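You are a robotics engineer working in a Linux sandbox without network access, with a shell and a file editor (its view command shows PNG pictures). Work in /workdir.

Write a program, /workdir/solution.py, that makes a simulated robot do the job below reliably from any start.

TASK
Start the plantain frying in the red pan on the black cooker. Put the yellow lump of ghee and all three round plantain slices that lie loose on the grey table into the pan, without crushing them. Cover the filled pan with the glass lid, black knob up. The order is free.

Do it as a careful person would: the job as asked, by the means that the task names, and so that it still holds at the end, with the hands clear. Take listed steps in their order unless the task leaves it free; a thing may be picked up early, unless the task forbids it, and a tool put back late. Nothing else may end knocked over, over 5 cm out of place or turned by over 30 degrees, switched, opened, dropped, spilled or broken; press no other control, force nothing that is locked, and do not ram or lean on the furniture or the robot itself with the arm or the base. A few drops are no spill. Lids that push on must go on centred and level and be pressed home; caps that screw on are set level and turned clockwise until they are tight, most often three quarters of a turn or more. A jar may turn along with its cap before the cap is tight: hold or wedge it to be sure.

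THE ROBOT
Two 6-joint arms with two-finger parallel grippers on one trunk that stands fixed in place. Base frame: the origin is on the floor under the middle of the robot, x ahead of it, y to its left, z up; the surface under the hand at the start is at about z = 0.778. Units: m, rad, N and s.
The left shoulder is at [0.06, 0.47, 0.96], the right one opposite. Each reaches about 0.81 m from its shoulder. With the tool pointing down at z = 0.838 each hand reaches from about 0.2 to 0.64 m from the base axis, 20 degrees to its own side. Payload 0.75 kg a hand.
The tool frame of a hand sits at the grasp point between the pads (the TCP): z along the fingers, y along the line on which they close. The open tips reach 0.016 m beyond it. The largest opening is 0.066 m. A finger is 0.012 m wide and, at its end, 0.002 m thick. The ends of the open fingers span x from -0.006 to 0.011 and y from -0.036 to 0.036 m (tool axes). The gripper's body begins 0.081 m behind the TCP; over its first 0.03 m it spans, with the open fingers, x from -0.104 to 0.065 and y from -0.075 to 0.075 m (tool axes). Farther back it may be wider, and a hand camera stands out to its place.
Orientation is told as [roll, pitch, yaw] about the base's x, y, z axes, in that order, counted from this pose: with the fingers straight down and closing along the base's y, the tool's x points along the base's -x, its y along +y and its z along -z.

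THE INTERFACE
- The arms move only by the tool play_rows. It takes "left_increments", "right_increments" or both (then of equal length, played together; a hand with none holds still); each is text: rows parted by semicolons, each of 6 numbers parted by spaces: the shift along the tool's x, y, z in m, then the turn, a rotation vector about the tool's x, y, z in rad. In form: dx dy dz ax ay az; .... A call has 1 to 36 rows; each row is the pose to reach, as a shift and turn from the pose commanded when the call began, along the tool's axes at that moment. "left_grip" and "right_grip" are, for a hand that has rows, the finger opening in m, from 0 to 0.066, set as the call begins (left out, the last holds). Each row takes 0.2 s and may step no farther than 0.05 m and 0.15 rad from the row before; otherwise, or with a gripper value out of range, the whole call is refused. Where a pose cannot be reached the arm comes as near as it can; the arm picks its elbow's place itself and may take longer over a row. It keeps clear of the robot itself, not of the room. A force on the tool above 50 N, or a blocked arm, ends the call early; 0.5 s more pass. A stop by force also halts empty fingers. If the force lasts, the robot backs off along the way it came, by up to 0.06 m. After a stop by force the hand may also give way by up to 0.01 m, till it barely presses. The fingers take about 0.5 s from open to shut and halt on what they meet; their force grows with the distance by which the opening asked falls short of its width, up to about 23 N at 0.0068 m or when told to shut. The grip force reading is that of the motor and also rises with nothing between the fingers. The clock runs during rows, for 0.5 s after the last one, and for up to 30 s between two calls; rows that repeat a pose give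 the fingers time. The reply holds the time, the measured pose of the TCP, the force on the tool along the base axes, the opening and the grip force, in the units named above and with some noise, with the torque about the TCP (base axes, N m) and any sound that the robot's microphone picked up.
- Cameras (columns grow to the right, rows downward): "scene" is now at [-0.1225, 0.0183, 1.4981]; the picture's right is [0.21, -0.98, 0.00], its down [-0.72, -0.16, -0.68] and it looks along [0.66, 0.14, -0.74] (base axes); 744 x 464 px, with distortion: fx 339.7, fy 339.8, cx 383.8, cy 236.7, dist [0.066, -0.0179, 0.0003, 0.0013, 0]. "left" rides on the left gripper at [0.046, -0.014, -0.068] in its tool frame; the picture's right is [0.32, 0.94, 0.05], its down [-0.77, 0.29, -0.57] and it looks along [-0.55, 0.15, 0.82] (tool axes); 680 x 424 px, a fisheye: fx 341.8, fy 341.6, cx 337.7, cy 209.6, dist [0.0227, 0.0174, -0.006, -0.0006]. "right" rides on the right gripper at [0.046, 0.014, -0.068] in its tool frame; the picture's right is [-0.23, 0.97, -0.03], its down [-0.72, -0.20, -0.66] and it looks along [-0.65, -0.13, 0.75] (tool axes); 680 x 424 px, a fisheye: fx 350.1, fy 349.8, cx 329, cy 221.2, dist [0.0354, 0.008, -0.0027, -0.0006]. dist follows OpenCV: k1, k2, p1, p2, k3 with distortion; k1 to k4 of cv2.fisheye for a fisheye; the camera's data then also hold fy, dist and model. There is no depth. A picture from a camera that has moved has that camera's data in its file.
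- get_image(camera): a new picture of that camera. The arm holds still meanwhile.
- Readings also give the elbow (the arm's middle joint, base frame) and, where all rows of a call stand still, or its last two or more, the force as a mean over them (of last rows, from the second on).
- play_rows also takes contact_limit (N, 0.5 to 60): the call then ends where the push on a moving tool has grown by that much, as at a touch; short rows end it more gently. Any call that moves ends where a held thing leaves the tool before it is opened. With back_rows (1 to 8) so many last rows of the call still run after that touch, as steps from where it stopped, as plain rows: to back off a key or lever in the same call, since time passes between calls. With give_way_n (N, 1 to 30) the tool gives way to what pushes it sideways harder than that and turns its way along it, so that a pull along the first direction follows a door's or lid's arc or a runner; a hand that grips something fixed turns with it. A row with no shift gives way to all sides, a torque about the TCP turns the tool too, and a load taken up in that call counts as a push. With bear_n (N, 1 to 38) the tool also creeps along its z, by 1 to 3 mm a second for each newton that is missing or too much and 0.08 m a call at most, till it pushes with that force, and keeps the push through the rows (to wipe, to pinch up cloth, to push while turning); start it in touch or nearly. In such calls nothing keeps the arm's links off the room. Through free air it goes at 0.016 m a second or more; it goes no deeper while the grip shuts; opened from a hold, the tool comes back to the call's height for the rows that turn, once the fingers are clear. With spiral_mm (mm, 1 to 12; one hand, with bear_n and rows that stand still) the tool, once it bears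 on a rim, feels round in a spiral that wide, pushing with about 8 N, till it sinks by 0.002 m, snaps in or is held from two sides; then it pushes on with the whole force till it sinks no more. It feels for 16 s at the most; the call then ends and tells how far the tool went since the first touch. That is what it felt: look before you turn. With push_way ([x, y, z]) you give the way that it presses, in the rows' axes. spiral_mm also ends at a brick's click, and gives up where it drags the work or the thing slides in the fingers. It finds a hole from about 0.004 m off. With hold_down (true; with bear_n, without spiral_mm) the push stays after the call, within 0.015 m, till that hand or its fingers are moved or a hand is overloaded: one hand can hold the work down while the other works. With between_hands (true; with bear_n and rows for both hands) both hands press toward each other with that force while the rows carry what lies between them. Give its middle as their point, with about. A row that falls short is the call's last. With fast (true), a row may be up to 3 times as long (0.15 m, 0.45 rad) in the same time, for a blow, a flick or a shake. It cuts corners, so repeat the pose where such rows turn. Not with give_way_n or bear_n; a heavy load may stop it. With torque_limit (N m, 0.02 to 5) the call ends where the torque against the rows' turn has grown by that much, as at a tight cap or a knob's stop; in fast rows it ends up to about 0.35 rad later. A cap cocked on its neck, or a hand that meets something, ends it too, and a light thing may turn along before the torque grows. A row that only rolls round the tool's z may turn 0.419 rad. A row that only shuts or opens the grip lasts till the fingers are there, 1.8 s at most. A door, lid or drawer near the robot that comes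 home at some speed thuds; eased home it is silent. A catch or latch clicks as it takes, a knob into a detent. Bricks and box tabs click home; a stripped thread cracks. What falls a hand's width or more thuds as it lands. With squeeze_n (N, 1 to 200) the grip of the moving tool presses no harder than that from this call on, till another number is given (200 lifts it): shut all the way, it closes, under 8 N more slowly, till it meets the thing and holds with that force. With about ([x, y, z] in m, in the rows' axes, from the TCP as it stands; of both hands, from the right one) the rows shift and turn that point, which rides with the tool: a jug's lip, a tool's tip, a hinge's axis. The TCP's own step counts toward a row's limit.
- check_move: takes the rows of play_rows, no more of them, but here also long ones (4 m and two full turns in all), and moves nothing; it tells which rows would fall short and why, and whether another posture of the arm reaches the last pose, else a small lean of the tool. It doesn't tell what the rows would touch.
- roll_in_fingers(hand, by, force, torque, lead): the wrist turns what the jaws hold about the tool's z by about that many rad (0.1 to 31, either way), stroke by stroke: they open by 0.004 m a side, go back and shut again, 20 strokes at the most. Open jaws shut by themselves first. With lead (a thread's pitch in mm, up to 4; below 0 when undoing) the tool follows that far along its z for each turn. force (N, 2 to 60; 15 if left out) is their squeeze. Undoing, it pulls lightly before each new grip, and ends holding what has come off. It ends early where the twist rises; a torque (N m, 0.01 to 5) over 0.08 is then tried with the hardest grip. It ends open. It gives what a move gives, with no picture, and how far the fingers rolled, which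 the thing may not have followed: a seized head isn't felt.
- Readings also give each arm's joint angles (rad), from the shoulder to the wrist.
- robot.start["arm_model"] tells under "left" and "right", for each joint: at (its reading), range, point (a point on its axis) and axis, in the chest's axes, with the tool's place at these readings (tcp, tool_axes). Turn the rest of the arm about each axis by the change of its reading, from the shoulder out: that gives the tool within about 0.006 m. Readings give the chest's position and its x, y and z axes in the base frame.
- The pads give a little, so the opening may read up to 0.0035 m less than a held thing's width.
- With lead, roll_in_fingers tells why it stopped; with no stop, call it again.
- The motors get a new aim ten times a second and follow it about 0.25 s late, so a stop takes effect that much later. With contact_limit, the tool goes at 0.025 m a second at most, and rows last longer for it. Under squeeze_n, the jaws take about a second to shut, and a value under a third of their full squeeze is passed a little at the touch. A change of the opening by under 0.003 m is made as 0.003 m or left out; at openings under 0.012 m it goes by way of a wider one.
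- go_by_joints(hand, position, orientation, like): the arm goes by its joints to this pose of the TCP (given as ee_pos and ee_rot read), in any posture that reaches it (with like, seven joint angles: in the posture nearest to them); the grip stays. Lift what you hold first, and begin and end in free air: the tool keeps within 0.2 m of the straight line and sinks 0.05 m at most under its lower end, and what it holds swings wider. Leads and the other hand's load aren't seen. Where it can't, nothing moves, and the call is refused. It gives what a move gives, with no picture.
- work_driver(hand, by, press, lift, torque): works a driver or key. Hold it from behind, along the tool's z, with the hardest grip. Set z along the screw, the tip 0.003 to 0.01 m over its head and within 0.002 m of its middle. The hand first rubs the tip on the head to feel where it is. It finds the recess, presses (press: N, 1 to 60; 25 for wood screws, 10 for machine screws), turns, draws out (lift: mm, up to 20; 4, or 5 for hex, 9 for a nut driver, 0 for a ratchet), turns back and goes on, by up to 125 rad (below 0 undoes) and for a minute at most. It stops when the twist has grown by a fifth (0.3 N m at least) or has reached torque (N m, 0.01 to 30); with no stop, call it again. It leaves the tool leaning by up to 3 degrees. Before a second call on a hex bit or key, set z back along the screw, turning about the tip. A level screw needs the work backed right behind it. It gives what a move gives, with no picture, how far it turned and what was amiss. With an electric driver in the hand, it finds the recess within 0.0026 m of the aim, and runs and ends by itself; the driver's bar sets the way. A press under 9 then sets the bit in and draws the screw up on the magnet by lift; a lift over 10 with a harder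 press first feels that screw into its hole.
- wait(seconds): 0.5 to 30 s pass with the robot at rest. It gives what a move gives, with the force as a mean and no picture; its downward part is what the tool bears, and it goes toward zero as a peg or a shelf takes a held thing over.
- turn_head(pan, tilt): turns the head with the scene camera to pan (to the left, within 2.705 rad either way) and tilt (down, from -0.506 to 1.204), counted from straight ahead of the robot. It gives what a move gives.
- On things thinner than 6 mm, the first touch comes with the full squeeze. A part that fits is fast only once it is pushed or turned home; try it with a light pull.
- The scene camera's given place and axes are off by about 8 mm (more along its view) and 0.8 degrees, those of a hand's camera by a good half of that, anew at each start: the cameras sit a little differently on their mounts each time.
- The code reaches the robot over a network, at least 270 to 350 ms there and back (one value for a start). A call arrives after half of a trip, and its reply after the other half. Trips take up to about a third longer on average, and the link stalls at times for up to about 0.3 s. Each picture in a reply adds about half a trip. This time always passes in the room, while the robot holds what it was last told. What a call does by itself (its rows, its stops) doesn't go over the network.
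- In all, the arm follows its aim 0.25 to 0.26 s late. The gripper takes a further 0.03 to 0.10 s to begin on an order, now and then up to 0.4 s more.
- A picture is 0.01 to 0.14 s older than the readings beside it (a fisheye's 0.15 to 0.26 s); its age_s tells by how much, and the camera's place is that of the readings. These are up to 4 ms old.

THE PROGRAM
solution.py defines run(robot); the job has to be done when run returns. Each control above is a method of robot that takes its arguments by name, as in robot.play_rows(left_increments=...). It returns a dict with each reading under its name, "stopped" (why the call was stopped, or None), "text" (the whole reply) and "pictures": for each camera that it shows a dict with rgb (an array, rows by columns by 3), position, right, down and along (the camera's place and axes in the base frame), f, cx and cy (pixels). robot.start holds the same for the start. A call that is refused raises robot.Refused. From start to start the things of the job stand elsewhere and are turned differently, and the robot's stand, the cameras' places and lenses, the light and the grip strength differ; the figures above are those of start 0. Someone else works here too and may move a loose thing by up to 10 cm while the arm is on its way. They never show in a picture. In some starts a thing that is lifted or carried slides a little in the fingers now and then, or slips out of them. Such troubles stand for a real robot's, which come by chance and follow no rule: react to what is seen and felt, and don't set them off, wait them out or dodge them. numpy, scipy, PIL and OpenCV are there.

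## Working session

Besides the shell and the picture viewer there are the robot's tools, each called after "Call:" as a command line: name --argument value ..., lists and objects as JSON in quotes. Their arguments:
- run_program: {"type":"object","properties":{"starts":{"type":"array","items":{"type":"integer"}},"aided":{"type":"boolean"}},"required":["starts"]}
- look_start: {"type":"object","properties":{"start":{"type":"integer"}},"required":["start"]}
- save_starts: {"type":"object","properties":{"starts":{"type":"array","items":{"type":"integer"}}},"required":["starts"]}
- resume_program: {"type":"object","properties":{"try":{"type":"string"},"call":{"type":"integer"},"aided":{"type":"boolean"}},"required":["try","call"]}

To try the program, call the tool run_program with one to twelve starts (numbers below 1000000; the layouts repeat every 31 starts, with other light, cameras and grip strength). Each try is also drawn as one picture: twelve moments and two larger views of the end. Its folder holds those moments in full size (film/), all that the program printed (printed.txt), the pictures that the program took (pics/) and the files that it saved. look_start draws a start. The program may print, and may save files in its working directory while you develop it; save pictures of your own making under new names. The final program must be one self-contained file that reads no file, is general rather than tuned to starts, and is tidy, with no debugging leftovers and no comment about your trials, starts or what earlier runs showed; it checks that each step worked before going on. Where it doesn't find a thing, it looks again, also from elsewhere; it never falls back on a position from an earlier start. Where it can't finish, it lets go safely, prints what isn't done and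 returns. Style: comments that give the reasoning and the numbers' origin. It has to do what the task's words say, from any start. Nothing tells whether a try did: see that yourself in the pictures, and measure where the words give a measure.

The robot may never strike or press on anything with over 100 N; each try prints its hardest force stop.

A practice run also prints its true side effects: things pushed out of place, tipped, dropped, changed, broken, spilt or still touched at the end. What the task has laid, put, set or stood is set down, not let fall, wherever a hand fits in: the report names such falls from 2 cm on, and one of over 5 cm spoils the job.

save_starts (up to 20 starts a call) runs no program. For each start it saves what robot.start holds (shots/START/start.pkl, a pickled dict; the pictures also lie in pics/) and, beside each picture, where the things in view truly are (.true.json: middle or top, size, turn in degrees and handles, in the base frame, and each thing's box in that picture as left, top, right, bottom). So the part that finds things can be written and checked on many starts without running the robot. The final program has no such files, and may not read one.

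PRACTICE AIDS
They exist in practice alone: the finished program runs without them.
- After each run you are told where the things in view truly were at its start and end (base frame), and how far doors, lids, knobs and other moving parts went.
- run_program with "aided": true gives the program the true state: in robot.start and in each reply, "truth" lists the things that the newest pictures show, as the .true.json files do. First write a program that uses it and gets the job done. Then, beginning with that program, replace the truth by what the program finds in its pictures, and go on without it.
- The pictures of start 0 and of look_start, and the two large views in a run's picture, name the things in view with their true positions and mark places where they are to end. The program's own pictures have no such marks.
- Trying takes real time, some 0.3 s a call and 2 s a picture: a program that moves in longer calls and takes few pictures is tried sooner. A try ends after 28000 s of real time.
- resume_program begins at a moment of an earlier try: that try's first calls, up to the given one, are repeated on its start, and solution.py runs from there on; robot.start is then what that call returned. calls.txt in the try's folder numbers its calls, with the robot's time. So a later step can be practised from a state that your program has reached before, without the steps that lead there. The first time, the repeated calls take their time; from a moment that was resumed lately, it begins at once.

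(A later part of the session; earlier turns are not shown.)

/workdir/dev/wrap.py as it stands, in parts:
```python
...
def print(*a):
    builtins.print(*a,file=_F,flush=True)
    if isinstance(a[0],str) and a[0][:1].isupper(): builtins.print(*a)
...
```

```bash
cd /workdir && sed -n 1,480p solution.py
```

```text
"""Put the ghee and the plantain slices into the pan and cover it with the lid.

The right hand moves the food, the left hand the lid. The arms' readings are some degrees
off, so all pictures go into one least-squares map that holds the things' places together
with the cameras' errors. Each thing is looked at again just before it is touched, and each
step is checked in a picture afterwards. Units: m, rad and N, in the base frame.
"""
import contextlib
import itertools

import cv2
import numpy as np
from scipy import ndimage
from scipy.spatial.transform import Rotation

UP = np.array([0.0, 0.0, 1.0])
DOWN = np.diag([-1.0, 1.0, -1.0])       # the tool's axes at roll = pitch = yaw = 0
AHEAD = np.array([0.47, 0.0, 0.0])      # middle of the area that both hands reach

# Usual sizes of the things. They only start the search; the map measures them anew.
TABLE_Z = 0.778
COOKER_HEIGHT = 0.06
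COOKER_SIZE = np.array([0.31, 0.38])
PAN_DEPTH = 0.065
PAN_RADIUS = 0.118                      # inner edge of the steel rim
LID_RADIUS = 0.119                      # middle of the lid's steel band
LID_RISE = 0.004                        # height of that band over the rim, with the lid seated
KNOB_HEIGHT = 0.055                     # middle of the knob's cap over the lid's foot
KNOB_WIDTH = 0.042
FOOD_MIDDLE = 0.006                     # half the thickness of a slice or of the ghee
FOOD_RADIUS = 0.022
PIECES = 4                              # the ghee and three slices

# The hand, in tool axes, from the robot's data.
TIP = np.array([0.003, 0.0, 0.016])     # midway between the fingers' ends
TIP_HALF_WIDTH = 0.005
OPEN = 0.066
SAG = 0.015                             # the elbow's friction leaves a hand so far under its aim
FULL_SQUEEZE = 200                      # this value of squeeze_n lifts the limit on the grip

ANGLES = np.linspace(0, 2 * np.pi, 120, endpoint=False)     # 6 mm apart on the pan's rim


class Trouble(Exception):
    """A step could not be done."""


class Bump(Trouble):
    """A hand has met something where it expected free room."""


class Slip(Trouble):
    """The robot reports that a held thing has left the hand."""


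# ---------------------------------------------------------------- geometry

def unit(vectors):
    return vectors / np.linalg.norm(vectors, axis=-1, keepdims=True)


def turn(vector):
    """Rotation matrix of a rotation vector."""
    return cv2.Rodrigues(np.asarray(vector, float))[0]


def turn_vector(matrix):
    return Rotation.from_matrix(matrix).as_rotvec()


def heading(angle):
    return np.array([np.cos(angle), np.sin(angle), 0.0])


def flat(vector):
    return np.array([vector[0], vector[1], 0.0])


def apart(a, b):
    """Horizontal distance."""
    return float(np.hypot(a[0] - b[0], a[1] - b[1]))


def circle(centre, radii):
    """Places on level circles, as an array of angles by radii."""
    ways = np.column_stack([np.cos(ANGLES), np.sin(ANGLES), np.zeros_like(ANGLES)])
    return centre + ways[:, None, :] * np.asarray(radii)[..., None]


def on_table(places):
    """Whether places lie in the part of the room where the table is sought."""
    return (places[..., 0] > 0.2) & (places[..., 0] < 1.0) & (abs(places[..., 1]) < 0.7)


def attitude(azimuth, lean):
    """Tool axes with the fingers leaning from straight down toward the azimuth, closing level."""
    angles = np.stack(np.broadcast_arrays(azimuth, np.pi - np.asarray(lean)), -1)
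    return Rotation.from_euler("ZY", angles).as_matrix()


def combinations(*ranges):
    return [grid.ravel() for grid in np.meshgrid(*ranges)]


def read_pose(reading, hand):
    axes = Rotation.from_euler("xyz", reading[hand + "_ee_rot"]).as_matrix() @ DOWN
    return np.array(reading[hand + "_ee_pos"], float), axes


def finger_outline(side, opening):
    """Corners of one finger's cross-sections, from its end to its root."""
    # z, middle in x, half width in x, thickness in y, as the hand's silhouette shows them.
    sections = [(0.016, 0.003, 0.005, 0.002), (-0.014, 0.001, 0.014, 0.016),
                (-0.026, 0.001, 0.019, 0.020), (-0.038, 0.0, 0.023, 0.024),
                (-0.048, 0.0, 0.028, 0.025), (-0.068, 0.0, 0.021, 0.026)]
    return np.array([[x + sign * half, side * (opening / 2 + depth), z]
                     for z, x, half, thickness in sections
                     for sign in (1, -1) for depth in (thickness, 0.0)])


# ---------------------------------------------------------------- pictures

class View:
    """A picture, freed of its colour cast, with its camera's lens and place."""

    def __init__(self, camera, picture, reading):
        self.camera = camera
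        self.lens = np.array([[picture["f"], 0, picture["cx"]],
                              [0, picture.get("fy", picture["f"]), picture["cy"]], [0, 0, 1.0]])
        self.distortion = np.array(picture.get("dist", np.zeros(5)), float)
        self.fisheye = picture.get("model") == "fisheye"
        axes = np.column_stack([picture["right"], picture["down"], picture["along"]])
        self.told = np.array(picture["position"], float), Rotation.from_matrix(axes).as_matrix()
        self.origin, self.axes = self.told      # Map.place corrects these
        if camera != "scene":
            self.tool = read_pose(reading, camera)
            self.opening = reading[camera + "_gripper_width"]

        # The table is grey and makes up most of the light pixels in its direction: scale it to 1.
        rgb = picture["rgb"].astype(np.float32)
        rows, columns = np.mgrid[:rgb.shape[0]:6, :rgb.shape[1]:6].reshape(2, -1)
        places = self.on_level(self.rays(np.column_stack([columns, rows])), TABLE_Z)
        sample = rgb[rows, columns]
        light = sample.min(axis=1) >= 0.5 * np.percentile(sample.min(axis=1), 95)
        table = light & on_table(places)
        self.rgb = rgb / np.median(sample[table if table.sum() > 150 else light], axis=0)
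        self.grey = self.rgb.mean(axis=2)
        self.free = np.ones(self.grey.shape, np.float32)    # 0 where a finger hides the room

    def pixels(self, local):
        """Pixels of points given in the camera's own axes."""
        x, y, z = np.moveaxis(local, -1, 0)
        k = self.distortion
        if self.fisheye:
            r = np.hypot(x, y) + 1e-12
            t = np.minimum(np.arctan2(r, z), 1.5)
            scale = t * np.polyval([k[3], k[2], k[1], k[0], 1], t * t) / r
            u, v = x * scale, y * scale
        else:
            x, y = x / z, y / z
            s = x * x + y * y
            scale = np.polyval([k[4], k[1], k[0], 1], np.minimum(s, 2.5))
            u = x * scale + 2 * k[2] * x * y + k[3] * (s + 2 * x * x)
            v = y * scale + 2 * k[3] * x * y + k[2] * (s + 2 * y * y)
        return np.stack([u, v], -1) * self.lens.diagonal()[:2] + self.lens[:2, 2]

    def rays(self, pixels):
        """Unit rays through pixels, in the camera's own axes."""
        undistort = cv2.fisheye.undistortPoints if self.fisheye else cv2.undistortPoints
        ideal = undistort(np.array(pixels, float).reshape(-1, 1, 2), self.lens, self.distortion)
        return unit(np.column_stack([ideal[:, 0], np.ones(len(ideal))]))

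    def rays_to(self, points):
        return unit((np.asarray(points) - self.origin) @ self.axes)

    def on_level(self, rays, z):
        """Where rays meet the level plane at height z."""
        ways = rays @ self.axes.T
        return self.origin + ways * (z - self.origin[2]) / np.minimum(ways[..., 2:], -0.02)

    def sample(self, image, points):
        """An image's values at a two-dimensional array of places; 0 outside the picture."""
        return cv2.remap(image, self.pixels(self.rays_to(points)).astype(np.float32), None,
                         cv2.INTER_LINEAR)

    def sees(self, points):
        return self.sample(self.free, points) > 0.99

    def finger_pixels(self, side):
        position, axes = self.true_tool
        return self.pixels(self.rays_to(position + finger_outline(side, self.opening) @ axes.T))

    def mask_fingers(self):
        self.free[:] = 1
        for side in (1, -1):
            corners = np.rint(self.finger_pixels(side)).astype(np.int32)
            for i in range(0, len(corners) - 4, 4):
                cv2.fillConvexPoly(self.free, cv2.convexHull(corners[i:i + 8]), 0)
        self.free = cv2.erode(self.free, np.ones((9, 9), np.uint8))


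def level_grid(centre, half, step, yaw=0.0):
    """Square grid of places round a centre; sampling a view there gives a plan view."""
    ticks = np.arange(-round(half / step), round(half / step) + 1) * step
    return (centre + ticks[:, None, None] * heading(yaw)
            + ticks[None, :, None] * heading(yaw + np.pi / 2))


def patches(mask, least):
    """The connected parts of a mask that have at least so many pixels."""
    count, labels, stats, _ = cv2.connectedComponentsWithStats(mask.astype(np.uint8))
    return [labels == i for i in range(1, count) if stats[i, cv2.CC_STAT_AREA] >= least]


def outline_of(patch):
    contours, _ = cv2.findContours(patch.astype(np.uint8), cv2.RETR_EXTERNAL,
                                   cv2.CHAIN_APPROX_NONE)
    return max(contours, key=len)[:, 0]


class Blob:
    """A yellow patch of a picture, measured as a flat thing on the surface behind it."""

    def __init__(self, view, patch, yellow, surface):
        hull = cv2.convexHull(outline_of(patch))
        filled = cv2.fillConvexPoly(np.zeros(patch.shape, np.uint8), hull, 1)
        rays = view.rays(outline_of(filled))
        self.support, level = surface(view, rays.mean(axis=0))
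        self.outline = view.on_level(rays, level + FOOD_MIDDLE)
        middle = self.outline.mean(axis=0)
        m = cv2.moments((1000 * (self.outline - middle)[:, :2]).astype(np.float32))
        area = max(m["m00"], 1.0)
        self.centre = middle + np.array([m["m10"], m["m01"], 0.0]) / area / 1000
        spread = np.linalg.eigvalsh([[m["mu20"], m["mu11"]], [m["mu11"], m["mu02"]]]) / area
        self.short, self.long = 4 * np.sqrt(np.maximum(spread, 0.01)) / 1000    # as an ellipse
        self.ray = view.rays_to(self.centre)
        self.steepness = unit(view.origin - self.centre)[2]
        self.yellow = np.percentile(yellow[patch], 75)
        self.solid = patch.sum() / filled.sum()

        # Loose food has only grey or black round it, unlike a part of a jar or a nut in a bowl.
        around = (self.centre + 1.45 * (self.outline - self.centre))[None]
        self.alone = np.percentile(view.sample(yellow, around), 70) < 0.03 + 0.1 * self.yellow
        # On the table, black right beside it is the cooker or the pan, which may hide a part.
        self.cut = self.support == "table" and (
            (view.sample(view.grey, around) < 0.3) & view.sees(around)).mean() > 0.12
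        grown = cv2.dilate(filled, np.ones((5, 5), np.uint8)) > 0
        self.whole = view.free[grown].all() and grown[1:-1, 1:-1].sum() == grown.sum()

    def is_lump(self, lenient):
        """Whether it is plump and convex, and near the 4 to 5 cm of a slice or the ghee."""
        dent = 0.01 * (lenient and self.yellow > 0.5)   # a grip leaves the ghee so much narrower
        return (self.short > 0.024 and self.long < min(1.9 * (self.short + dent), 0.072 + dent)
                and self.solid > 0.8 and self.alone)


def yellowness(view):
    """Lack of blue as a share of the brightness: under 0.06 for the table, 0.1 to 0.5 for a
    slice and more for the ghee. Red, green and dark things count as 0."""
    red, green, blue = cv2.split(cv2.GaussianBlur(view.rgb, (0, 0), 1.0))
    bright = (red + green) / 2
    share = (bright - blue) / np.maximum(bright, 0.7)
    share *= (green > 0.55 * red) & (green < 1.25 * red) & (bright > 0.4)
    # Glare bleaches a slice's top to the picture's brightest white, and only its edge stays yellow.
    # Such a patch counts as a pale slice if it holds half as much as a circle of that edge would.
    for patch in patches(bright > 0.95 * bright.max(), 150):
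        columns, rows = outline_of(cv2.dilate(patch.astype(np.uint8), np.ones((5, 5)))).T
        if (share[rows, columns] > 0.05).mean() > 0.2 and patch.sum() > len(rows) ** 2 / 8 / np.pi:
            share[patch] = np.maximum(share[patch], 0.22)
    return share


def find_food(view, surface):
    """Yellow blobs no larger than a lump of food; surface names what a ray meets, and its level."""
    yellow = yellowness(view)
    # A warm lamp tints the table by up to 0.1. In this window, even a near lump is a minority.
    yellow -= cv2.medianBlur(np.clip(1000 * yellow, 0, 100).astype(np.uint8), 151) / 1000
    blobs = []
    for patch in patches(yellow > 0.065, 15):
        # A blurred edge truly lies about where the colour has fallen to half.
        cores = patches(patch & (yellow > 0.5 * np.median(yellow[patch])), 15)
        blobs += [Blob(view, core, yellow, surface) for core in cores]
    return [blob for blob in blobs
            if blob.long < 0.1 and blob.short > 0.01 and blob.yellow > 0.085
            and on_table(blob.centre)]


def find_knobs(view, guess, span):
    """Middles and widths of round black blobs of the knob's size with light all round them."""
    step = span / 300
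    grid = level_grid(guess, span, step)
    dark = (view.sample(cv2.GaussianBlur(view.grey, (0, 0), 0.8), grid) < 0.58) & view.sees(grid)
    # A disc of half the knob's width fits neither into the cord nor into the pan's handles.
    disc = cv2.getStructuringElement(cv2.MORPH_ELLIPSE, (int(KNOB_WIDTH / 2 / step) | 1,) * 2)
    knobs = []
    for patch in patches(cv2.morphologyEx(dark.astype(np.uint8), cv2.MORPH_OPEN, disc), disc.size):
        places = grid[patch]
        sight = unit(places.mean(axis=0) - view.origin)
        away = unit(flat(sight))
        across = np.cross(UP, away)
        width, length = np.ptp(places @ across), np.ptp(places @ away)
        # The neck shows on the near side, so go by the far edge. The cap's edge is rounded
        # by 5 mm, which a slanting view draws out.
        far = (places @ away).max() - 0.005 * (1 / -sight[2] - 1)
        centre = ((far - width / 2) * away + ((places @ across).min() + width / 2) * across
                  + guess[2] * UP)
        around = circle(centre, np.array([1.4 * width]))
        seen, light = view.sees(around), view.sample(view.grey, around) > 0.6
        if (0.7 < width / KNOB_WIDTH < 1.35 and 0.75 < length / width < 3
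                and view.sees(circle(centre, np.array([0.6 * width]))).all()
                and seen.mean() > 0.4 and light[seen].mean() > 0.7):
            knobs.append((centre, width))
    return knobs


def brightening(view, lines):
    """On each line of places, where dark turns to light, and whether it does so clearly."""
    values = np.minimum(view.sample(view.grey, lines), 0.9)
    slope = ndimage.gaussian_filter1d(values, 1.5, axis=1, order=1, mode="nearest")
    rows, best = np.arange(len(lines)), slope.argmax(axis=1)
    last = lines.shape[1] - 1
    before = values[rows, np.maximum(best - 8, 0)]
    after = ndimage.maximum_filter1d(values, 9, axis=1)[rows, np.minimum(best + 4, last)]
    clear = ((after - before > 0.13) & (before < 0.55) & (best > 1) & (best < last - 1)
             & view.sees(lines).all(axis=1))
    return lines[rows, best], clear


def search_ring(view, guess, radii, span):
    """Centre and radius of the bright ring round a dark disc that fits the picture best."""
    step = 0.002
    grid = level_grid(guess, span + max(radii) + 0.01, step)
    plan = np.minimum(view.sample(view.grey, grid), 0.6)
    seen = cv2.erode(view.sees(grid).astype(np.uint8), np.ones((7, 7), np.uint8))
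    slopes = [ndimage.gaussian_filter(plan, 1.0, order=order) * seen for order in ((1, 0), (0, 1))]
    strength = np.maximum(np.hypot(*slopes), 0.03)          # every clear edge counts alike
    near = np.linalg.norm(grid - guess, axis=2) <= span
    best = (-1.0, guess, radii[0])
    for radius in radii:
        offsets = level_grid(np.zeros(3), radius + 0.008, step)
        distance = np.linalg.norm(offsets, axis=2) + 1e-9
        band = np.exp(-0.5 * ((distance - radius + step) / step) ** 2)
        score = sum(cv2.filter2D(slopes[i] / strength, -1, band * offsets[..., i] / distance)
                    for i in (0, 1)) / band.sum() * near
        if score.max() > best[0]:
            best = (score.max(), grid.reshape(-1, 3)[score.argmax()], radius)
    return best[1:]


def trace_ring(view, centre, radius, slack):
    """Places on the inner edge of a bright ring that lies within slack of a circle."""
    # Second harmonics allow for the oval that a slightly tilted camera makes of a circle.
    basis = np.column_stack([np.ones_like(ANGLES), np.cos(ANGLES), np.sin(ANGLES),
                             np.cos(2 * ANGLES), np.sin(2 * ANGLES)])
    shape = np.zeros(5)
    for window in (slack, 0.005):
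        radii = radius + (basis @ shape)[:, None] + np.arange(-window, window, 0.0005)
        places, clear = brightening(view, circle(centre, radii))
        excess = np.linalg.norm(places - centre, axis=1) - radius
        for scale in np.geomspace(window, 0.001, 8):
            weighted = basis.T * clear / (1 + ((excess - basis @ shape) / scale) ** 2) ** 2
            shape = np.linalg.solve(weighted @ basis + np.diag([0.01, 0.01, 0.01, 0.3, 0.3]),
                                    weighted @ excess)
    return places[clear & (abs(excess - basis @ shape) < 0.0015)]


def fit_circle(places):
    terms = np.column_stack([2 * places[:, :2], np.ones(len(places))])
    x, y, rest = np.linalg.lstsq(terms, (places[:, :2] ** 2).sum(axis=1), rcond=None)[0]
    return np.array([x, y, places[0, 2]]), np.sqrt(rest + x * x + y * y)


def find_band(view, guess, span):
    """Centre of the pan's rim or of the lid's steel band, as a narrow light ring at that level."""
    step = 0.001
    grid = level_grid(guess, span + LID_RADIUS + 0.02, step)
    # In blue, the pan's red wall is dark too. The top-hat keeps what is under 23 mm wide.
    disc = cv2.getStructuringElement(cv2.MORPH_ELLIPSE, (23, 23))
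    narrow = cv2.morphologyEx(view.sample(view.rgb[..., 2].copy(), grid), cv2.MORPH_TOPHAT, disc)
    scores = []
    for radius in LID_RADIUS * np.linspace(0.98, 1.02, 5):
        distance = np.linalg.norm(level_grid(np.zeros(3), radius + 0.01, step), axis=2)
        band = np.exp(-0.5 * ((distance - radius) / 0.003) ** 2)
        scores.append(cv2.filter2D(np.minimum(narrow, 0.6), -1, band / band.sum())
                      * (np.linalg.norm(grid - guess, axis=2) <= span))
    score = max(scores, key=np.max)
    peak = np.maximum(score - 0.95 * score.max(), 1e-12)
    return np.tensordot(peak, grid, 2) / peak.sum()


def trace_wall(view, rim):
    """How far from the rim's centre the pan's red wall ends, by angle; NaN where none shows."""
    radii = np.arange(0.1, 0.19, 0.0005)
    red, green, blue = cv2.split(view.sample(view.rgb, circle(rim, radii)))
    redness = np.maximum(red - 1.3 * np.maximum(green, blue), 0)
    slope = ndimage.gaussian_filter1d(redness, 3, axis=1, order=1, mode="nearest")
    ends = radii[slope.argmin(axis=1)]
    clear = (slope.min(axis=1) < -0.008) & view.sees(circle(rim, ends[:, None] + 0.005))[:, 0]
    return np.where(clear, ends, np.nan)


def trace_edge(view, start, along, outward, length, slack, skew):
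    """Places on a straight edge, dark within and light outward, within slack and skew of a line."""
    steps = np.arange(0.0, length, 0.004)
    lines = (start + steps[:, None, None] * along
             + np.arange(-slack, slack, 0.0005)[None, :, None] * outward)
    # Several short windows, so that another edge or a finger nearby doesn't hide this one.
    found = [brightening(view, lines[:, i:i + 40]) for i in range(0, lines.shape[1] - 39, 20)]
    places = np.concatenate([places[clear] for places, clear in found])
    if len(places):     # print on the cooker is bright too, but only the table stays bright
        beyond = places[:, None] + np.linspace(0.004, 0.014, 6)[:, None] * outward
        places = places[view.sample(view.grey, beyond).min(axis=1) > 0.45]
    _, first = np.unique(np.round(places / 0.001), axis=0, return_index=True)
    places = places[first]
    best = places[:0]
    for slant in np.arange(-skew, skew, 0.008) if len(places) else ():
        offset = (places - start) @ (outward + slant * along)
        agree = abs(offset[:, None] - offset) < 0.0013
        if agree.sum(axis=1).max() > len(best):
            best = places[agree[agree.sum(axis=1).argmax()]]
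    return best


def find_fingertip(view, grey, side):
    """Pixel of an open finger's outer tip; None unless it stands out against a light ground."""
    rows, columns = np.indices(grey.shape)

    def disc(centre, radius):
        return np.hypot(columns - centre[0], rows - centre[1]) < radius

    outline = view.finger_pixels(side)
    guess, root = outline[0], outline[8:12].mean(axis=0)
    near = disc(guess, 65)                      # the mount's error is up to 45 pixels
    dark = grey < np.percentile(grey[near], [5, 70]).mean()
    parts = patches(near & dark, 200)
    if not parts:
        return None
    edge = outline_of(max(parts, key=np.sum))
    # The tip is the corner that juts out between the finger's back and its blunt end.
    way = unit(unit(guess - root) + unit(guess - outline[3]))
    tip = edge[(edge @ way).argmax()]
    wedge = all(0.12 < dark[disc(tip, radius)].mean() < 0.42 for radius in (12, 25))
    clear = not dark[disc(tip + 14 * way, 10)].any()
    return tip if wedge and clear and np.linalg.norm(tip - guess) < 45 else None


def find_clinging(view):
    """The side of the open finger from which ghee hangs, or 0. So near the lens it is 75 pixels
    wide, while food in the pan below is under 50."""
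    depth = ndimage.distance_transform_edt(yellowness(view) > 0.25)
    for side in (1, -1):
        column, row = view.finger_pixels(side)[0]
        if (np.linalg.norm(np.argwhere(depth > 30) - [row, column], axis=1) < 80).any():
            return side
    return 0


# ---------------------------------------------------------------- the map

class Touch:
    """The moment at which a hand's fingertips rest on the table; the map takes it like a view."""

    def __init__(self, hand, reading):
        self.camera = hand
        self.tool = self.told = read_pose(reading, hand)
        self.opening = reading[hand + "_gripper_width"]


class Map:
    """Least-squares estimate of the things' places and of the cameras' and arms' errors."""

    PIXEL = 0.003       # the angle of one pixel, taken as the error of a sighting

    def __init__(self, arms):
        self.arms = arms
        self.value, self.prior = {}, {}
        self.sightings = {}                 # view: [(kind, landmark, rays)]
        self.latest = {}                    # hand: its newest view in the map
        # A camera's error is a turn and a shift, of the sizes that the robot's data state.
        self.add("scene", np.zeros(6), [0.012] * 3 + [0.008, 0.008, 0.012])
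```

```bash
cd /workdir && sed -n 1230,1755p solution.py
```

```text
            view = self.look_at(self.right, AHEAD + self.map.table * UP, 0.4)
            if not (self.map.note_pan(view, 0.05) and self.map.find_cooker(view)):
                raise Trouble("the pan and the cooker were not found")
        self.map.note_cooker(view, 0.01)
        self.map.solve()

    def look_into_pan(self):
        """Map the pan and its filling. Ghee that still clings to a finger goes in first."""
        world, arm = self.map, self.right
        arm.grip(OPEN)
        for dips in range(4):
            view = self.look_at(arm, world.where(world.pan) - 0.02 * UP, 0.27)
            if not find_clinging(view):
                break
            self.melt_off(find_clinging(view))
        else:
            raise Trouble("food clings to a finger")
        self.laid += dips > 0
        world.note_pan(view, 0.05)
        world.solve()
        world.place(view)
        world.note_cooker(view, 0.015)
        world.solve()
        world.note_filling(view)

    def missing(self):
        """How many pieces are not in the pan; one that slipped away may have fallen into it."""
        inside = np.clip(len(self.map.filling), self.laid, self.laid + self.lost)
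        return max(PIECES - int(inside), 0)

    def search_food(self, wanted):
        """The pieces that the hand has seen twice, from the cooker outward."""
        world, arm = self.map, self.right
        # What the head doesn't see lies behind the cooker or the pan, so the hand looks there.
        corner = flat(world.where(world.cooker)) + world.table * UP
        places = [corner + [x, y, 0] for x, y in ((0.07, 0.02), (0.07, 0.16), (-0.1, -0.03))]
        tried, found = [], []
        while len(found) < wanted and places:
            target = places.pop(0)
            for swing, lean in ((0.0, 0.0), self.ASIDE):
                view = self.look_at(arm, target, 0.3, swing, lean)
                world.note_food(view, 0.04)
                world.solve()
                world.place(view)
                world.note_cooker(view, 0.01)
                world.solve()
            near = [food for food in world.food
                    if apart(world.where(food.landmark), arm.shoulder) < 0.9]
            found = [food for food in near if len(food.yellows) > 1]
            for food in [food for food in near if food not in found + tried][:len(tried) < 4]:
                tried.append(food)
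                places.insert(0, world.where(food.landmark))
        return sorted(found, key=lambda food: apart(world.where(food.landmark), corner))

    def survey_food(self):
        """Map the food that is not in the pan."""
        world = self.map
        world.food, world.lenient = [], False
        self.look_into_pan()
        self.park(self.right)
        view = self.look("scene")
        world.note_pan(view, 0.006)
        world.note_food(view, 0.0)
        world.solve()
        wanted = self.missing()
        found = self.search_food(wanted)
        if len(found) < wanted:                 # a piece may be dented, or touch the cooker
            world.lenient = True
            found = self.search_food(wanted)
        world.food = found[:wanted]
        self.lost = min(self.lost, PIECES - self.laid - len(world.food))
        if len(world.food) == PIECES:
            self.ghee_yellow = np.mean(sorted(np.median(food.yellows) for food in world.food)[-2:])

    # The food.

    def is_ghee(self, food):
        return np.median(food.yellows) > self.ghee_yellow

    def plan_reach(self, food, height, shorts, asides, cost):
        """Tool axes, and the fingertips' offset from the point under the food. Where reach or
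        room is scarce, the tips may stay short of the food's middle or beside it."""
        arm, centre = self.right, self.map.where(food.landmark)
        floor = self.map.level(food.support)
        swings = np.arange(-0.9, 1.3, 0.045)
        widths = np.ptp(attitude(arm.azimuth(centre) + swings, 0)[..., 1] @ food.shape.outline.T, 1)
        i, lean, short, aside = combinations(range(len(swings)), np.arange(0.0, 1.0, 0.025),
                                             shorts, asides)
        axes = attitude(arm.azimuth(centre) + swings[i], lean)
        across = axes[:, :, 1]
        # The tips' lower corners are to rest on the surface. Leaning fingers cross the food's
        # middle height behind their tips, so these go that much ahead.
        offsets = ((0.008 * np.sin(lean) - 0.002 - short)[:, None] * np.cross(across, UP)
                   + (height + TIP_HALF_WIDTH * np.sin(lean))[:, None] * UP
                   + aside[:, None] * across)
        sights = offsets + axes @ (arm.lens - TIP)
        at_top = centre + sights * np.minimum(COOKER_HEIGHT / sights[:, 2:], 1)
        hidden = (self.map.beside_cooker(at_top) == 0) & (food.support == "table")
        tips = flat(centre) + floor * UP + offsets
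        # In the last 5 mm of reach, the shoulder is so near its stop that it may stall.
        spare = arm.reaches(tips - axes @ TIP - arm.wrist_error(), axes, 0.005)
        costs = (lean + 0.7 * abs(swings[i]) + 0.3 * ~spare
                 + cost(short, aside, widths[i], lean, hidden))
        best = self.easiest(arm, tips, axes, costs, OPEN, floor, but=food, needed=self.ROOM)
        return axes[best], offsets[best]

    def plan_grasp(self, food):
        def cost(short, aside, width, lean, hidden):
            tight = np.maximum(1 - ((OPEN - width) / 2 - abs(aside)) / 0.01, 0)     # 1 cm is ample
            # The ghee is taken its narrow way. The fingers taper by 0.3 rad, so only when they
            # lean well beyond that does it bulge over their edges and rest on them.
            loose = (width - width.min()) / 0.007 + 12 * np.maximum(0.65 - lean, 0) ** 2
            return ((short / 0.006) ** 2 + abs(aside) / 0.015 + 2 * tight ** 2
                    + self.is_ghee(food) * loose
                    + np.where(hidden, np.inf, 0))      # the camera has to see past the cooker

        # The tips' leading corners pass the food's middle as long as they are under 7 mm short.
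        return self.plan_reach(food, 0.0, np.arange(5) * 0.002, np.arange(-2, 3) * 0.0035, cost)

    def plan_drag(self, food):
        """One open finger is to come down on the food; near its edge, a slice would slip away."""
        if food.support == "cooker":
            raise Trouble("a piece of food lies too near the pan")

        def cost(short, aside, *_):
            return (8 * np.hypot(short, abs(aside) - OPEN / 2) / food.shape.long) ** 2

        asides = np.outer([-1, 1], OPEN / 2 + np.arange(3) * 0.006).ravel()
        return self.plan_reach(food, 0.01, np.arange(11) * 0.002, asides, cost)

    def sees_in_hand(self, food):
        """Whether the hand's camera sees yellow all over the food's place between the fingers."""
        view = self.look("right")
        position, axes = view.true_tool
        spots = position + (food.seat + level_grid(np.zeros(3), 0.009, 0.003)) @ axes.T
        seen = view.sees(spots)
        share = (view.sample(yellowness(view), spots)[seen] > 0.085).sum() / max(seen.sum(), 1)
        return share > 0.5

    def aim(self, food, offset):
        return flat(self.map.spot(food)) + self.map.level(food.support) * UP + offset

    def hover(self, food, axes, offset):
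        """See that a piece is still there and go over it; gives its width between the fingers."""
        world, arm = self.map, self.right
        for view in self.close_looks(arm, world.spot(food), axes):
            blob = world.note_food(view, 0.02, discover=False).get(food)
            if blob:
                break
        else:
            raise Trouble("a piece of food is no longer where it was")
        world.solve()
        # Measured square to the line of sight, the piece's thickness doesn't add to its width.
        sight, rays = world.spot(food) - view.origin, blob.outline - view.origin
        width = np.ptp(rays @ axes[:, 1] / (rays @ sight)) * (sight @ sight)
        if abs(unit(sight) @ axes[:, 1]) > 0.25:        # seen from aside, it is foreshortened
            width = np.ptp(food.shape.outline @ axes[:, 1])
        height = self.OVER + PAN_DEPTH * (food.support == "cooker")
        self.approach(arm, self.aim(food, offset) + height * UP, axes, food)
        return width

    def feel_for_table(self, food, offset):
        """The ghee is a low dome that only tips right at the table can hold. So they feel for
        the table, which also corrects the map; if that moves the aim, they come down anew."""
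        world, arm = self.map, self.right
        for again in range(3):
            if again:
                arm.swing_up(0.055)
            aim = self.aim(food, offset)
            if not arm.descend(aim, 0.015):
                raise Trouble("the fingertips don't find the table")
            # Pictures give the table's height within 1 cm, an earlier touch within 3 mm.
            felt = any(isinstance(view, Touch) for view in world.sightings)
            if (arm.tip - aim)[2] > (0.007 if felt else 0.014):
                raise Bump("something stops the hand above the table")
            world.note(Touch("right", self.reading), "touch", None, None)
            world.solve()
            if apart(arm.tip, self.aim(food, offset)) < 0.004:
                break
        # Tips that press on the table don't slide. This is half of the shoulder's friction,
        # which takes the load off them but doesn't lift them yet.
        arm.swing_up(0.02)

    def pick(self, food, axes, offset):
        world, arm = self.map, self.right
        width = self.hover(food, axes, offset)
        if food.support == "cooker":            # in short steps, and not right down onto its keys
            for height in np.arange(0.093, 0.0, -0.01):
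                if arm.descend(self.aim(food, offset) + height * UP) and height > 0.01:
                    raise Bump("something stops the hand above the cooker")
        else:
            self.feel_for_table(food, offset)
        tip, food.grasp = arm.pose()
        food.seat = TIP + (world.spot(food) - tip) @ food.grasp * [1, 0, 1]
        if not self.sees_in_hand(food):
            raise Trouble("a piece of food is not between the fingers")
        self.held, arm.rest = food, arm.pose()
        world.food.remove(food)
        # The ghee yields even to the lightest force, and a slice does so in time. So the opening
        # stops the fingers too: 3.5 mm for the pads' give, and 2 mm a side to nip a slice.
        nipped, slack, least = width - 0.0075, 0.0065, 1.8
        if self.is_ghee(food):
            # Its outer 4 to 5 mm are too thin to hold it by, and lengthwise more. The fingers pass
            # them in one go, since a further small order would slacken the grip.
            nipped, slack, least = 0.7 * min(width, food.shape.short + 0.001), 0.0025, 4.5
        # Tips that still drag on the table get more force, yet less than the 7 N that dent food.
        for squeeze in np.minimum(least + 1.4 * np.arange(5), 4.5).tolist():
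            with contextlib.suppress(Slip):     # also reported when the tips come unstuck
                arm.grip(nipped, squeeze)
            if arm.opening > nipped + slack:
                arm.swing_up(0.003, 0.1)
            if arm.opening <= nipped + slack:
                break

    def drag(self, food, axes, offset):
        """Lay a fingertip on a piece that can't be taken where it lies, and draw it out from
        behind the cooker or nearer."""
        world, arm = self.map, self.right
        self.hover(food, axes, offset)
        aim = self.aim(food, offset)
        arm.descend(aim, 0.0 if self.is_ghee(food) else 0.006)
        if (arm.tip - aim)[2] > 0.014:          # more than the pictures' error in height
            raise Bump("something stops the hand above the food")
        world.food = []
        if world.beside_cooker(world.spot(food)) < 0.1:
            arm.sidestep(0.06, 0.15)
            return
        for _ in range(4):
            # On the way in, the shoulder has to rise, and the piece would bear all its friction.
            # The motor takes most of that over, at about 1 N m for each 4 mm of command.
            arm.swing_up(0.004 * (arm.bearing + 2.0))
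            position, axes = arm.command
            arm.play(position - 0.01 * heading(arm.azimuth(position) + 0.5), axes, 0.15)

    def lift(self):
        """Raise the food slowly by a finger's breadth, and see that it has come along."""
        arm, food = self.right, self.held
        for _ in range(3):
            # A nipped slice pushes back with 2 N. One that doesn't is narrower than it looked.
            if not self.is_ghee(food) and self.reading["right_grasp_force"] < 1.4:
                arm.grip(arm.opening - 0.004, 2.2)
            if arm.tip[2] < self.map.level(food.support) + 0.018:
                arm.swing_up(0.03, 0.2)
        if not self.sees_in_hand(food):
            self.held = arm.rest = None
            # Ghee may hang from one finger, which in opening would tip it against the cooker.
            if self.is_ghee(food) and 0 < self.map.beside_cooker(arm.tip) < 0.1:
                arm.sidestep(0.06, 0.15)
            arm.grip(OPEN)
            raise Trouble("the fingers missed a piece of food")

    def plan_laying(self, grasp, seat):
        """A free spot in the pan where the hand can keep the piece nearly level."""
        world, arm = self.map, self.right
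        middle = flat(world.where(world.pan)) + world.level("pan") * UP
        spots = np.concatenate([circle(middle, [0.022, 0.044])[::10].reshape(-1, 3), [middle]])
        index, swing, lean = combinations(range(len(spots)), np.arange(-0.6, 0.7, 0.2),
                                          np.arange(0.0, 0.92, 0.05))
        axes, spots = attitude(arm.azimuth(middle) + swing, lean), spots[index]
        tilt = np.arccos(np.minimum((axes @ grasp[2])[:, 2], 1))
        # Piece and fingertips stay just clear of the floor: pressed on it, they would drag the pan.
        tips = spots + (FOOD_MIDDLE + 0.005 + FOOD_RADIUS * np.sin(tilt))[:, None] * UP
        tips += axes @ (TIP - seat)
        tips[:, 2] = np.maximum(tips[:, 2], middle[2] + 0.008)
        # Spots on the near side are used first: later the hand would have to pass over them.
        costs = (2 * tilt + 0.5 * abs(swing) + 6 * (spots - middle) @ heading(arm.azimuth(middle))
                 - 20 * np.linalg.norm(spots - middle, axis=1))
        for offset in world.filling:
            gaps = np.linalg.norm((spots - middle - offset)[:, :2], axis=1)
            costs += 30 * np.maximum(1 - gaps / (2 * FOOD_RADIUS + 0.016), 0) ** 2
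        best = self.easiest(arm, tips, axes, costs, min(arm.opening + 0.016, OPEN), middle[2])
        return tips[best], axes[best]

    def lay(self):
        world, arm, food = self.map, self.right, self.held
        if arm.tip[2] < world.level(food.support) + 0.04:
            self.lift()
        self.rise(arm, 0.6)
        pan = None
        while pan != world.pan:                 # once more if the pan was moved meanwhile
            pan = world.pan
            tip, axes = self.plan_laying(food.grasp, food.seat)
            arm.move(flat(tip) + (self.high(arm) - 0.02) * UP, axes, 0.6)
            world.note_pan(self.look("scene"), 0.006)
            world.solve()
        arrived = self.sees_in_hand(food)
        # Even fingers that look empty open low over the pan, since ghee can cling to one.
        arm.move(tip + self.OVER * UP, axes, 0.6)
        if arrived:
            arm.descend(tip)
        laid, filled = self.laid, len(world.filling)
        self.held = arm.rest = None
        self.lost += 1                          # till it is seen in the pan
        arm.grip(arm.opening + 0.016)
        self.rise(arm)
        self.look_into_pan()
        if self.laid == laid and not (arrived and len(world.filling) > filled):
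            raise Trouble("a piece of food has slipped away")
        self.laid, self.lost = laid + 1, self.lost - 1

    def melt_off(self, side):
        """Rest the ghee that hangs from a finger on the hot pan's floor till it comes away."""
        arm = self.right
        tip, axes = self.plan_laying(arm.pose()[1], TIP + [0.0, side * OPEN / 2, 0.005])
        self.travel(arm, tip + self.OVER * UP, axes, 0.6)
        arm.descend(tip)
        self.reading = self.robot.wait(seconds=30)

    def fetch_next(self):
        world = self.map

        def order(food):
            # The hand's camera passes low over the places of nearer pieces, so those go first.
            # The ghee goes last: as it melts, foam and steam hide what is in the pan.
            return self.is_ghee(food), apart(world.where(food.landmark), self.right.shoulder)

        obstacle = Trouble("no more food is seen")
        for food in sorted(world.food, key=order):
            for plan, act in ((self.plan_grasp, self.pick), (self.plan_drag, self.drag)):
                try:
                    axes, offset = plan(food)
                except Trouble as trouble:
                    obstacle = trouble
                else:
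                    return act(food, axes, offset)
        self.patience -= 3                      # more looks are unlikely to change this
        raise obstacle

    def fill_pan(self):
        """Put the food in. If patience runs out, the map holds what is still seen outside."""
        bumped = False
        while self.missing():
            try:
                if bumped:
                    bumped = False
                    self.back_off()
                if self.held:
                    self.lay()
                    continue
                if not self.map.food:
                    self.patience -= 1
                    self.survey_food()
                if self.patience <= 0 or not self.missing():
                    return
                self.fetch_next()
            except Trouble as trouble:
                bumped = isinstance(trouble, Bump)
                self.patience -= 4 if bumped else 1
                if self.patience < -4:
                    raise
                print(f"Looking again: {trouble}.")
                if not self.held:
                    self.map.food = []

    # The lid.

    def survey_lid(self):
        """Map the lid's knob; gives the way from it to the cord, if that lies on the lid."""
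        world, arm = self.map, self.left
        scene = self.look("scene")
        world.note_pan(scene, 0.006)
        view = self.look_at(arm, world.where(world.pan), 0.27)      # ties this arm to the pan
        world.note_pan(view, 0.05)
        world.solve()
        middle = np.array([0.45, 0.3, world.table + KNOB_HEIGHT])   # of the table's left half
        hints = [knob for knob, _ in find_knobs(scene, middle, 0.42)
                 if apart(knob, arm.shoulder) < 0.75]
        world.knob = None
        for hint in sorted(hints, key=lambda knob: -knob[1]) + [middle, middle + [0, 0.2, 0]]:
            if world.note_knob(self.look_at(arm, hint, 0.25), hint, 0.0):
                world.note_knob(scene, world.where(world.knob), 0.05)
                return world.cord_side(scene)
        raise Trouble("the lid was not found")

    def plan_over_pan(self):
        """The most upright tool axes that reach the knob of a seated lid."""
        world, arm = self.map, self.left
        knob, leans = world.where(world.pan) + KNOB_HEIGHT * UP, np.arange(0.0, 0.75, 0.03)
        axes = attitude(arm.azimuth(knob), leans)
        return axes[self.easiest(arm, knob + axes @ TIP, axes, leans, KNOB_WIDTH, world.table)]

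    def plan_lid(self):
        """Tool axes at the knob and over the pan; both have one lean, to keep the lid level."""
        world, arm = self.map, self.left
        knob, over = world.where(world.knob), self.plan_over_pan()
        lean, swings = np.arccos(min(-over[2, 2], 1)), np.arange(-1.6, 1.7, 0.1)
        axes = attitude(arm.azimuth(knob) + swings, lean)
        # The wrist keeps to the table's side of the knob, away from the wall on the left.
        outside = np.maximum((knob + axes @ arm.wrist)[:, 1] - max(knob[1], arm.shoulder[1]), 0)
        # A hand that reaches the knob with more lean, too, has reach to spare for the lift.
        spare = arm.reaches(knob, attitude(arm.azimuth(knob) + swings, lean + 0.15))
        costs = abs(swings) + 30 * outside + 9 * ~spare
        best = self.easiest(arm, knob + axes @ TIP, axes, costs, OPEN, world.table)
        return axes[best], over

    def holds_lid(self):
        return 0.7 < self.left.opening / KNOB_WIDTH < 1.3

    def grip_knob(self, knob, axes):
        """Grip the knob from nearby; gives its place from the fingertips, in the tool's axes."""
        arm = self.left
        # The glass is 22 mm under the cap's middle; tips that touch it would drag the lid.
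        goal = knob + axes @ [0.001, 0.0, 0.014 / -axes[2, 2]]
        arm.move(goal + self.OVER * UP, axes, 0.5)
        if arm.descend(goal) and (arm.tip - goal)[2] > 0.012:
            raise Bump("something stops the hand above the knob")
        arm.grip(0.0)
        if not self.holds_lid():
            raise Trouble("the fingers missed the knob")
        tip, grasp = arm.rest = arm.pose()
        return (knob - tip) @ grasp * [1, 0, 1]

    def take_lid(self, wary):
        """Take the lid from the table; gives the tool's axes over the pan and the knob's seat."""
        world, arm = self.map, self.left
        cord = self.survey_lid()
        axes, over = self.plan_lid()
        knob = world.knob
        seen = any(world.note_knob(view, world.where(knob), 0.02)
                   for view in self.close_looks(arm, world.where(knob), axes))
        if not seen or world.knob != knob:
            raise Trouble("the lid is no longer where it was")
        seat = self.grip_knob(world.where(knob), axes)
        if wary and not cord.any():             # an unseen cord would come from the cooker
            cord = unit(flat(world.where(world.pan) - world.where(knob)))
        if cord.any():                          # lifted where it lies, the lid would take it along
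            tip, axes = arm.pose()
            arm.move(tip - 0.04 * cord + 0.035 * UP, axes, 0.3)
        return over, seat

    def retake_lid(self):
        """Grip the lid on the pan. Black on black, the knob doesn't show; the band does."""
        world, arm, views = self.map, self.left, self.look_twice()
        knob = world.where(world.pan) + (KNOB_HEIGHT - 0.003) * UP
        knob += world.pan_shift(views) + flat(world.lid_offset(views))
        over = self.plan_over_pan()
        self.travel(arm, knob + self.OVER * UP, over)
        self.grip_knob(knob, over)

    def bring_lid(self, over, seat):
        """Carry the lid over the pan and lower it till it touches the rim."""
        world, arm = self.map, self.left
        self.rise(arm, 0.4)
        scene, side = self.look_twice()
        world.note_pan(scene, 0.006)
        world.solve()
        world.place(side)
        world.note_bare_pan((scene, side))
        goal = world.where(world.pan) + KNOB_HEIGHT * UP - over @ seat
        self.travel(arm, goal + 0.06 * UP, over, 0.7)   # the laden arm sags by up to 4.5 cm
        offset = world.lid_offset(self.look_twice(), (arm.tip - goal)[2])
        goal = flat(arm.tip - offset) + goal[2] * UP
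        if not self.holds_lid():
            raise Trouble("the lid has slipped away")
        if not arm.descend(goal, 0.025) or (arm.tip - goal)[2] > 0.022:
            raise Trouble("the lid doesn't meet the pan's rim")
        arm.rest = arm.pose()

    def seat_lid(self):
        """The lid's skirt drops into the pan only within 2 mm of its middle; elsewhere it rides
        on the rim, 3 mm higher. Shift it till it is seen where a seated lid is."""
        arm = self.left
        for _ in range(4):
            offset = self.map.lid_offset(self.look_twice())
            distance = np.linalg.norm(flat(offset))
            if distance < 0.004 and offset[2] < 0.001:
                return
            if distance > 0.006:                # one edge hangs inside and would drag the pan along
                tip, axes = arm.pose()
                arm.move(tip + 0.045 * UP, axes, 0.2)
                arm.descend(tip - flat(offset), 0.02)
            elif offset[2] > 0.005:             # it stands on one edge; held loosely, it tips flat
                arm.grip(0.0, 3.0)
                arm.nudge(-offset[2] * UP, 0.1)
                arm.grip(0.0)
            else:                               # the soft joints take up 1.5 mm of a slide
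                arm.nudge(-(distance + 0.0015) * unit(flat(offset)) - 0.001 * UP)

    def cover(self):
        """Put the lid on the pan; tells whether it is seen to sit there with the hand gone."""
        world, arm = self.map, self.left
        # The right hand watches across the head's line of sight, from out of the left one's way.
        middle = world.where(world.pan) - 0.05 * UP
        world.note_pan(self.look_at(self.right, middle, 0.42, 0.45, 0.4), 0.05)
        on_pan = False
        for attempt in range(6):
            # A lid within 1 cm covers the pan; if it is over 5 mm off, one more try is worth it.
            tolerance = 0.01 if on_pan else 0.005
            try:
                if on_pan:
                    self.retake_lid()
                else:
                    self.bring_lid(*self.take_lid(wary=attempt > 0))
                self.seat_lid()
            except Trouble as trouble:
                print(f"Looking again: {trouble}.")
            taken, kept = arm.rest is not None, self.holds_lid()
            self.let_go(arm)
            on_pan = taken and apart(arm.tip, world.where(world.pan)) < 0.06
            self.park(arm)
            if on_pan and kept:
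                if np.linalg.norm(flat(world.lid_offset(self.look_twice()))) < tolerance:
                    return True
        return False

    def do(self):
        covered = False
        try:
            self.survey_cooker()
            self.fill_pan()
            # Food that is found nowhere has most likely fallen in unseen, so the lid goes on.
            covered = not (self.missing() and self.map.food) and self.cover()
            self.park(self.right)
        except Exception as trouble:            # whatever it is, the hands let go and get clear
            print(f"Giving up: {trouble}.")
            for arm, step in itertools.product((self.left, self.right), (self.let_go, self.park)):
                with contextlib.suppress(Trouble, self.robot.Refused):
                    step(arm)
        if self.missing():
            print(f"Not done: {self.missing()} of the {PIECES} pieces were not seen in the pan.")
        if not covered:
            print("Not done: the pan is not covered.")


def run(robot):
    Job(robot).do()
```

```bash
cd /workdir && cp solution.py dev/final_065.py && cp -r src dev/src_065 && python -c "
import solution
import random,os
r=random.SystemRandom()
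s=[r.randrange(1000,1000000) for _ in range(12)]
print(s,[x%31 for x in s])
used={d.split('_')[-1] for d in os.listdir('runs')}
print([x for x in s if str(x) in used])
"; python -m pyflakes solution.py 2>&1 | head; ls runs | tail -3
```

```text
[604118, 324425, 228254, 597603, 491805, 554286, 707898, 248269, 769167, 807802, 651449, 395772] [21, 10, 1, 16, 21, 6, 13, 21, 26, 4, 15, 26]
[]
python3.13: No module named pyflakes
064_start733043
064_start891351
064_start972765
```

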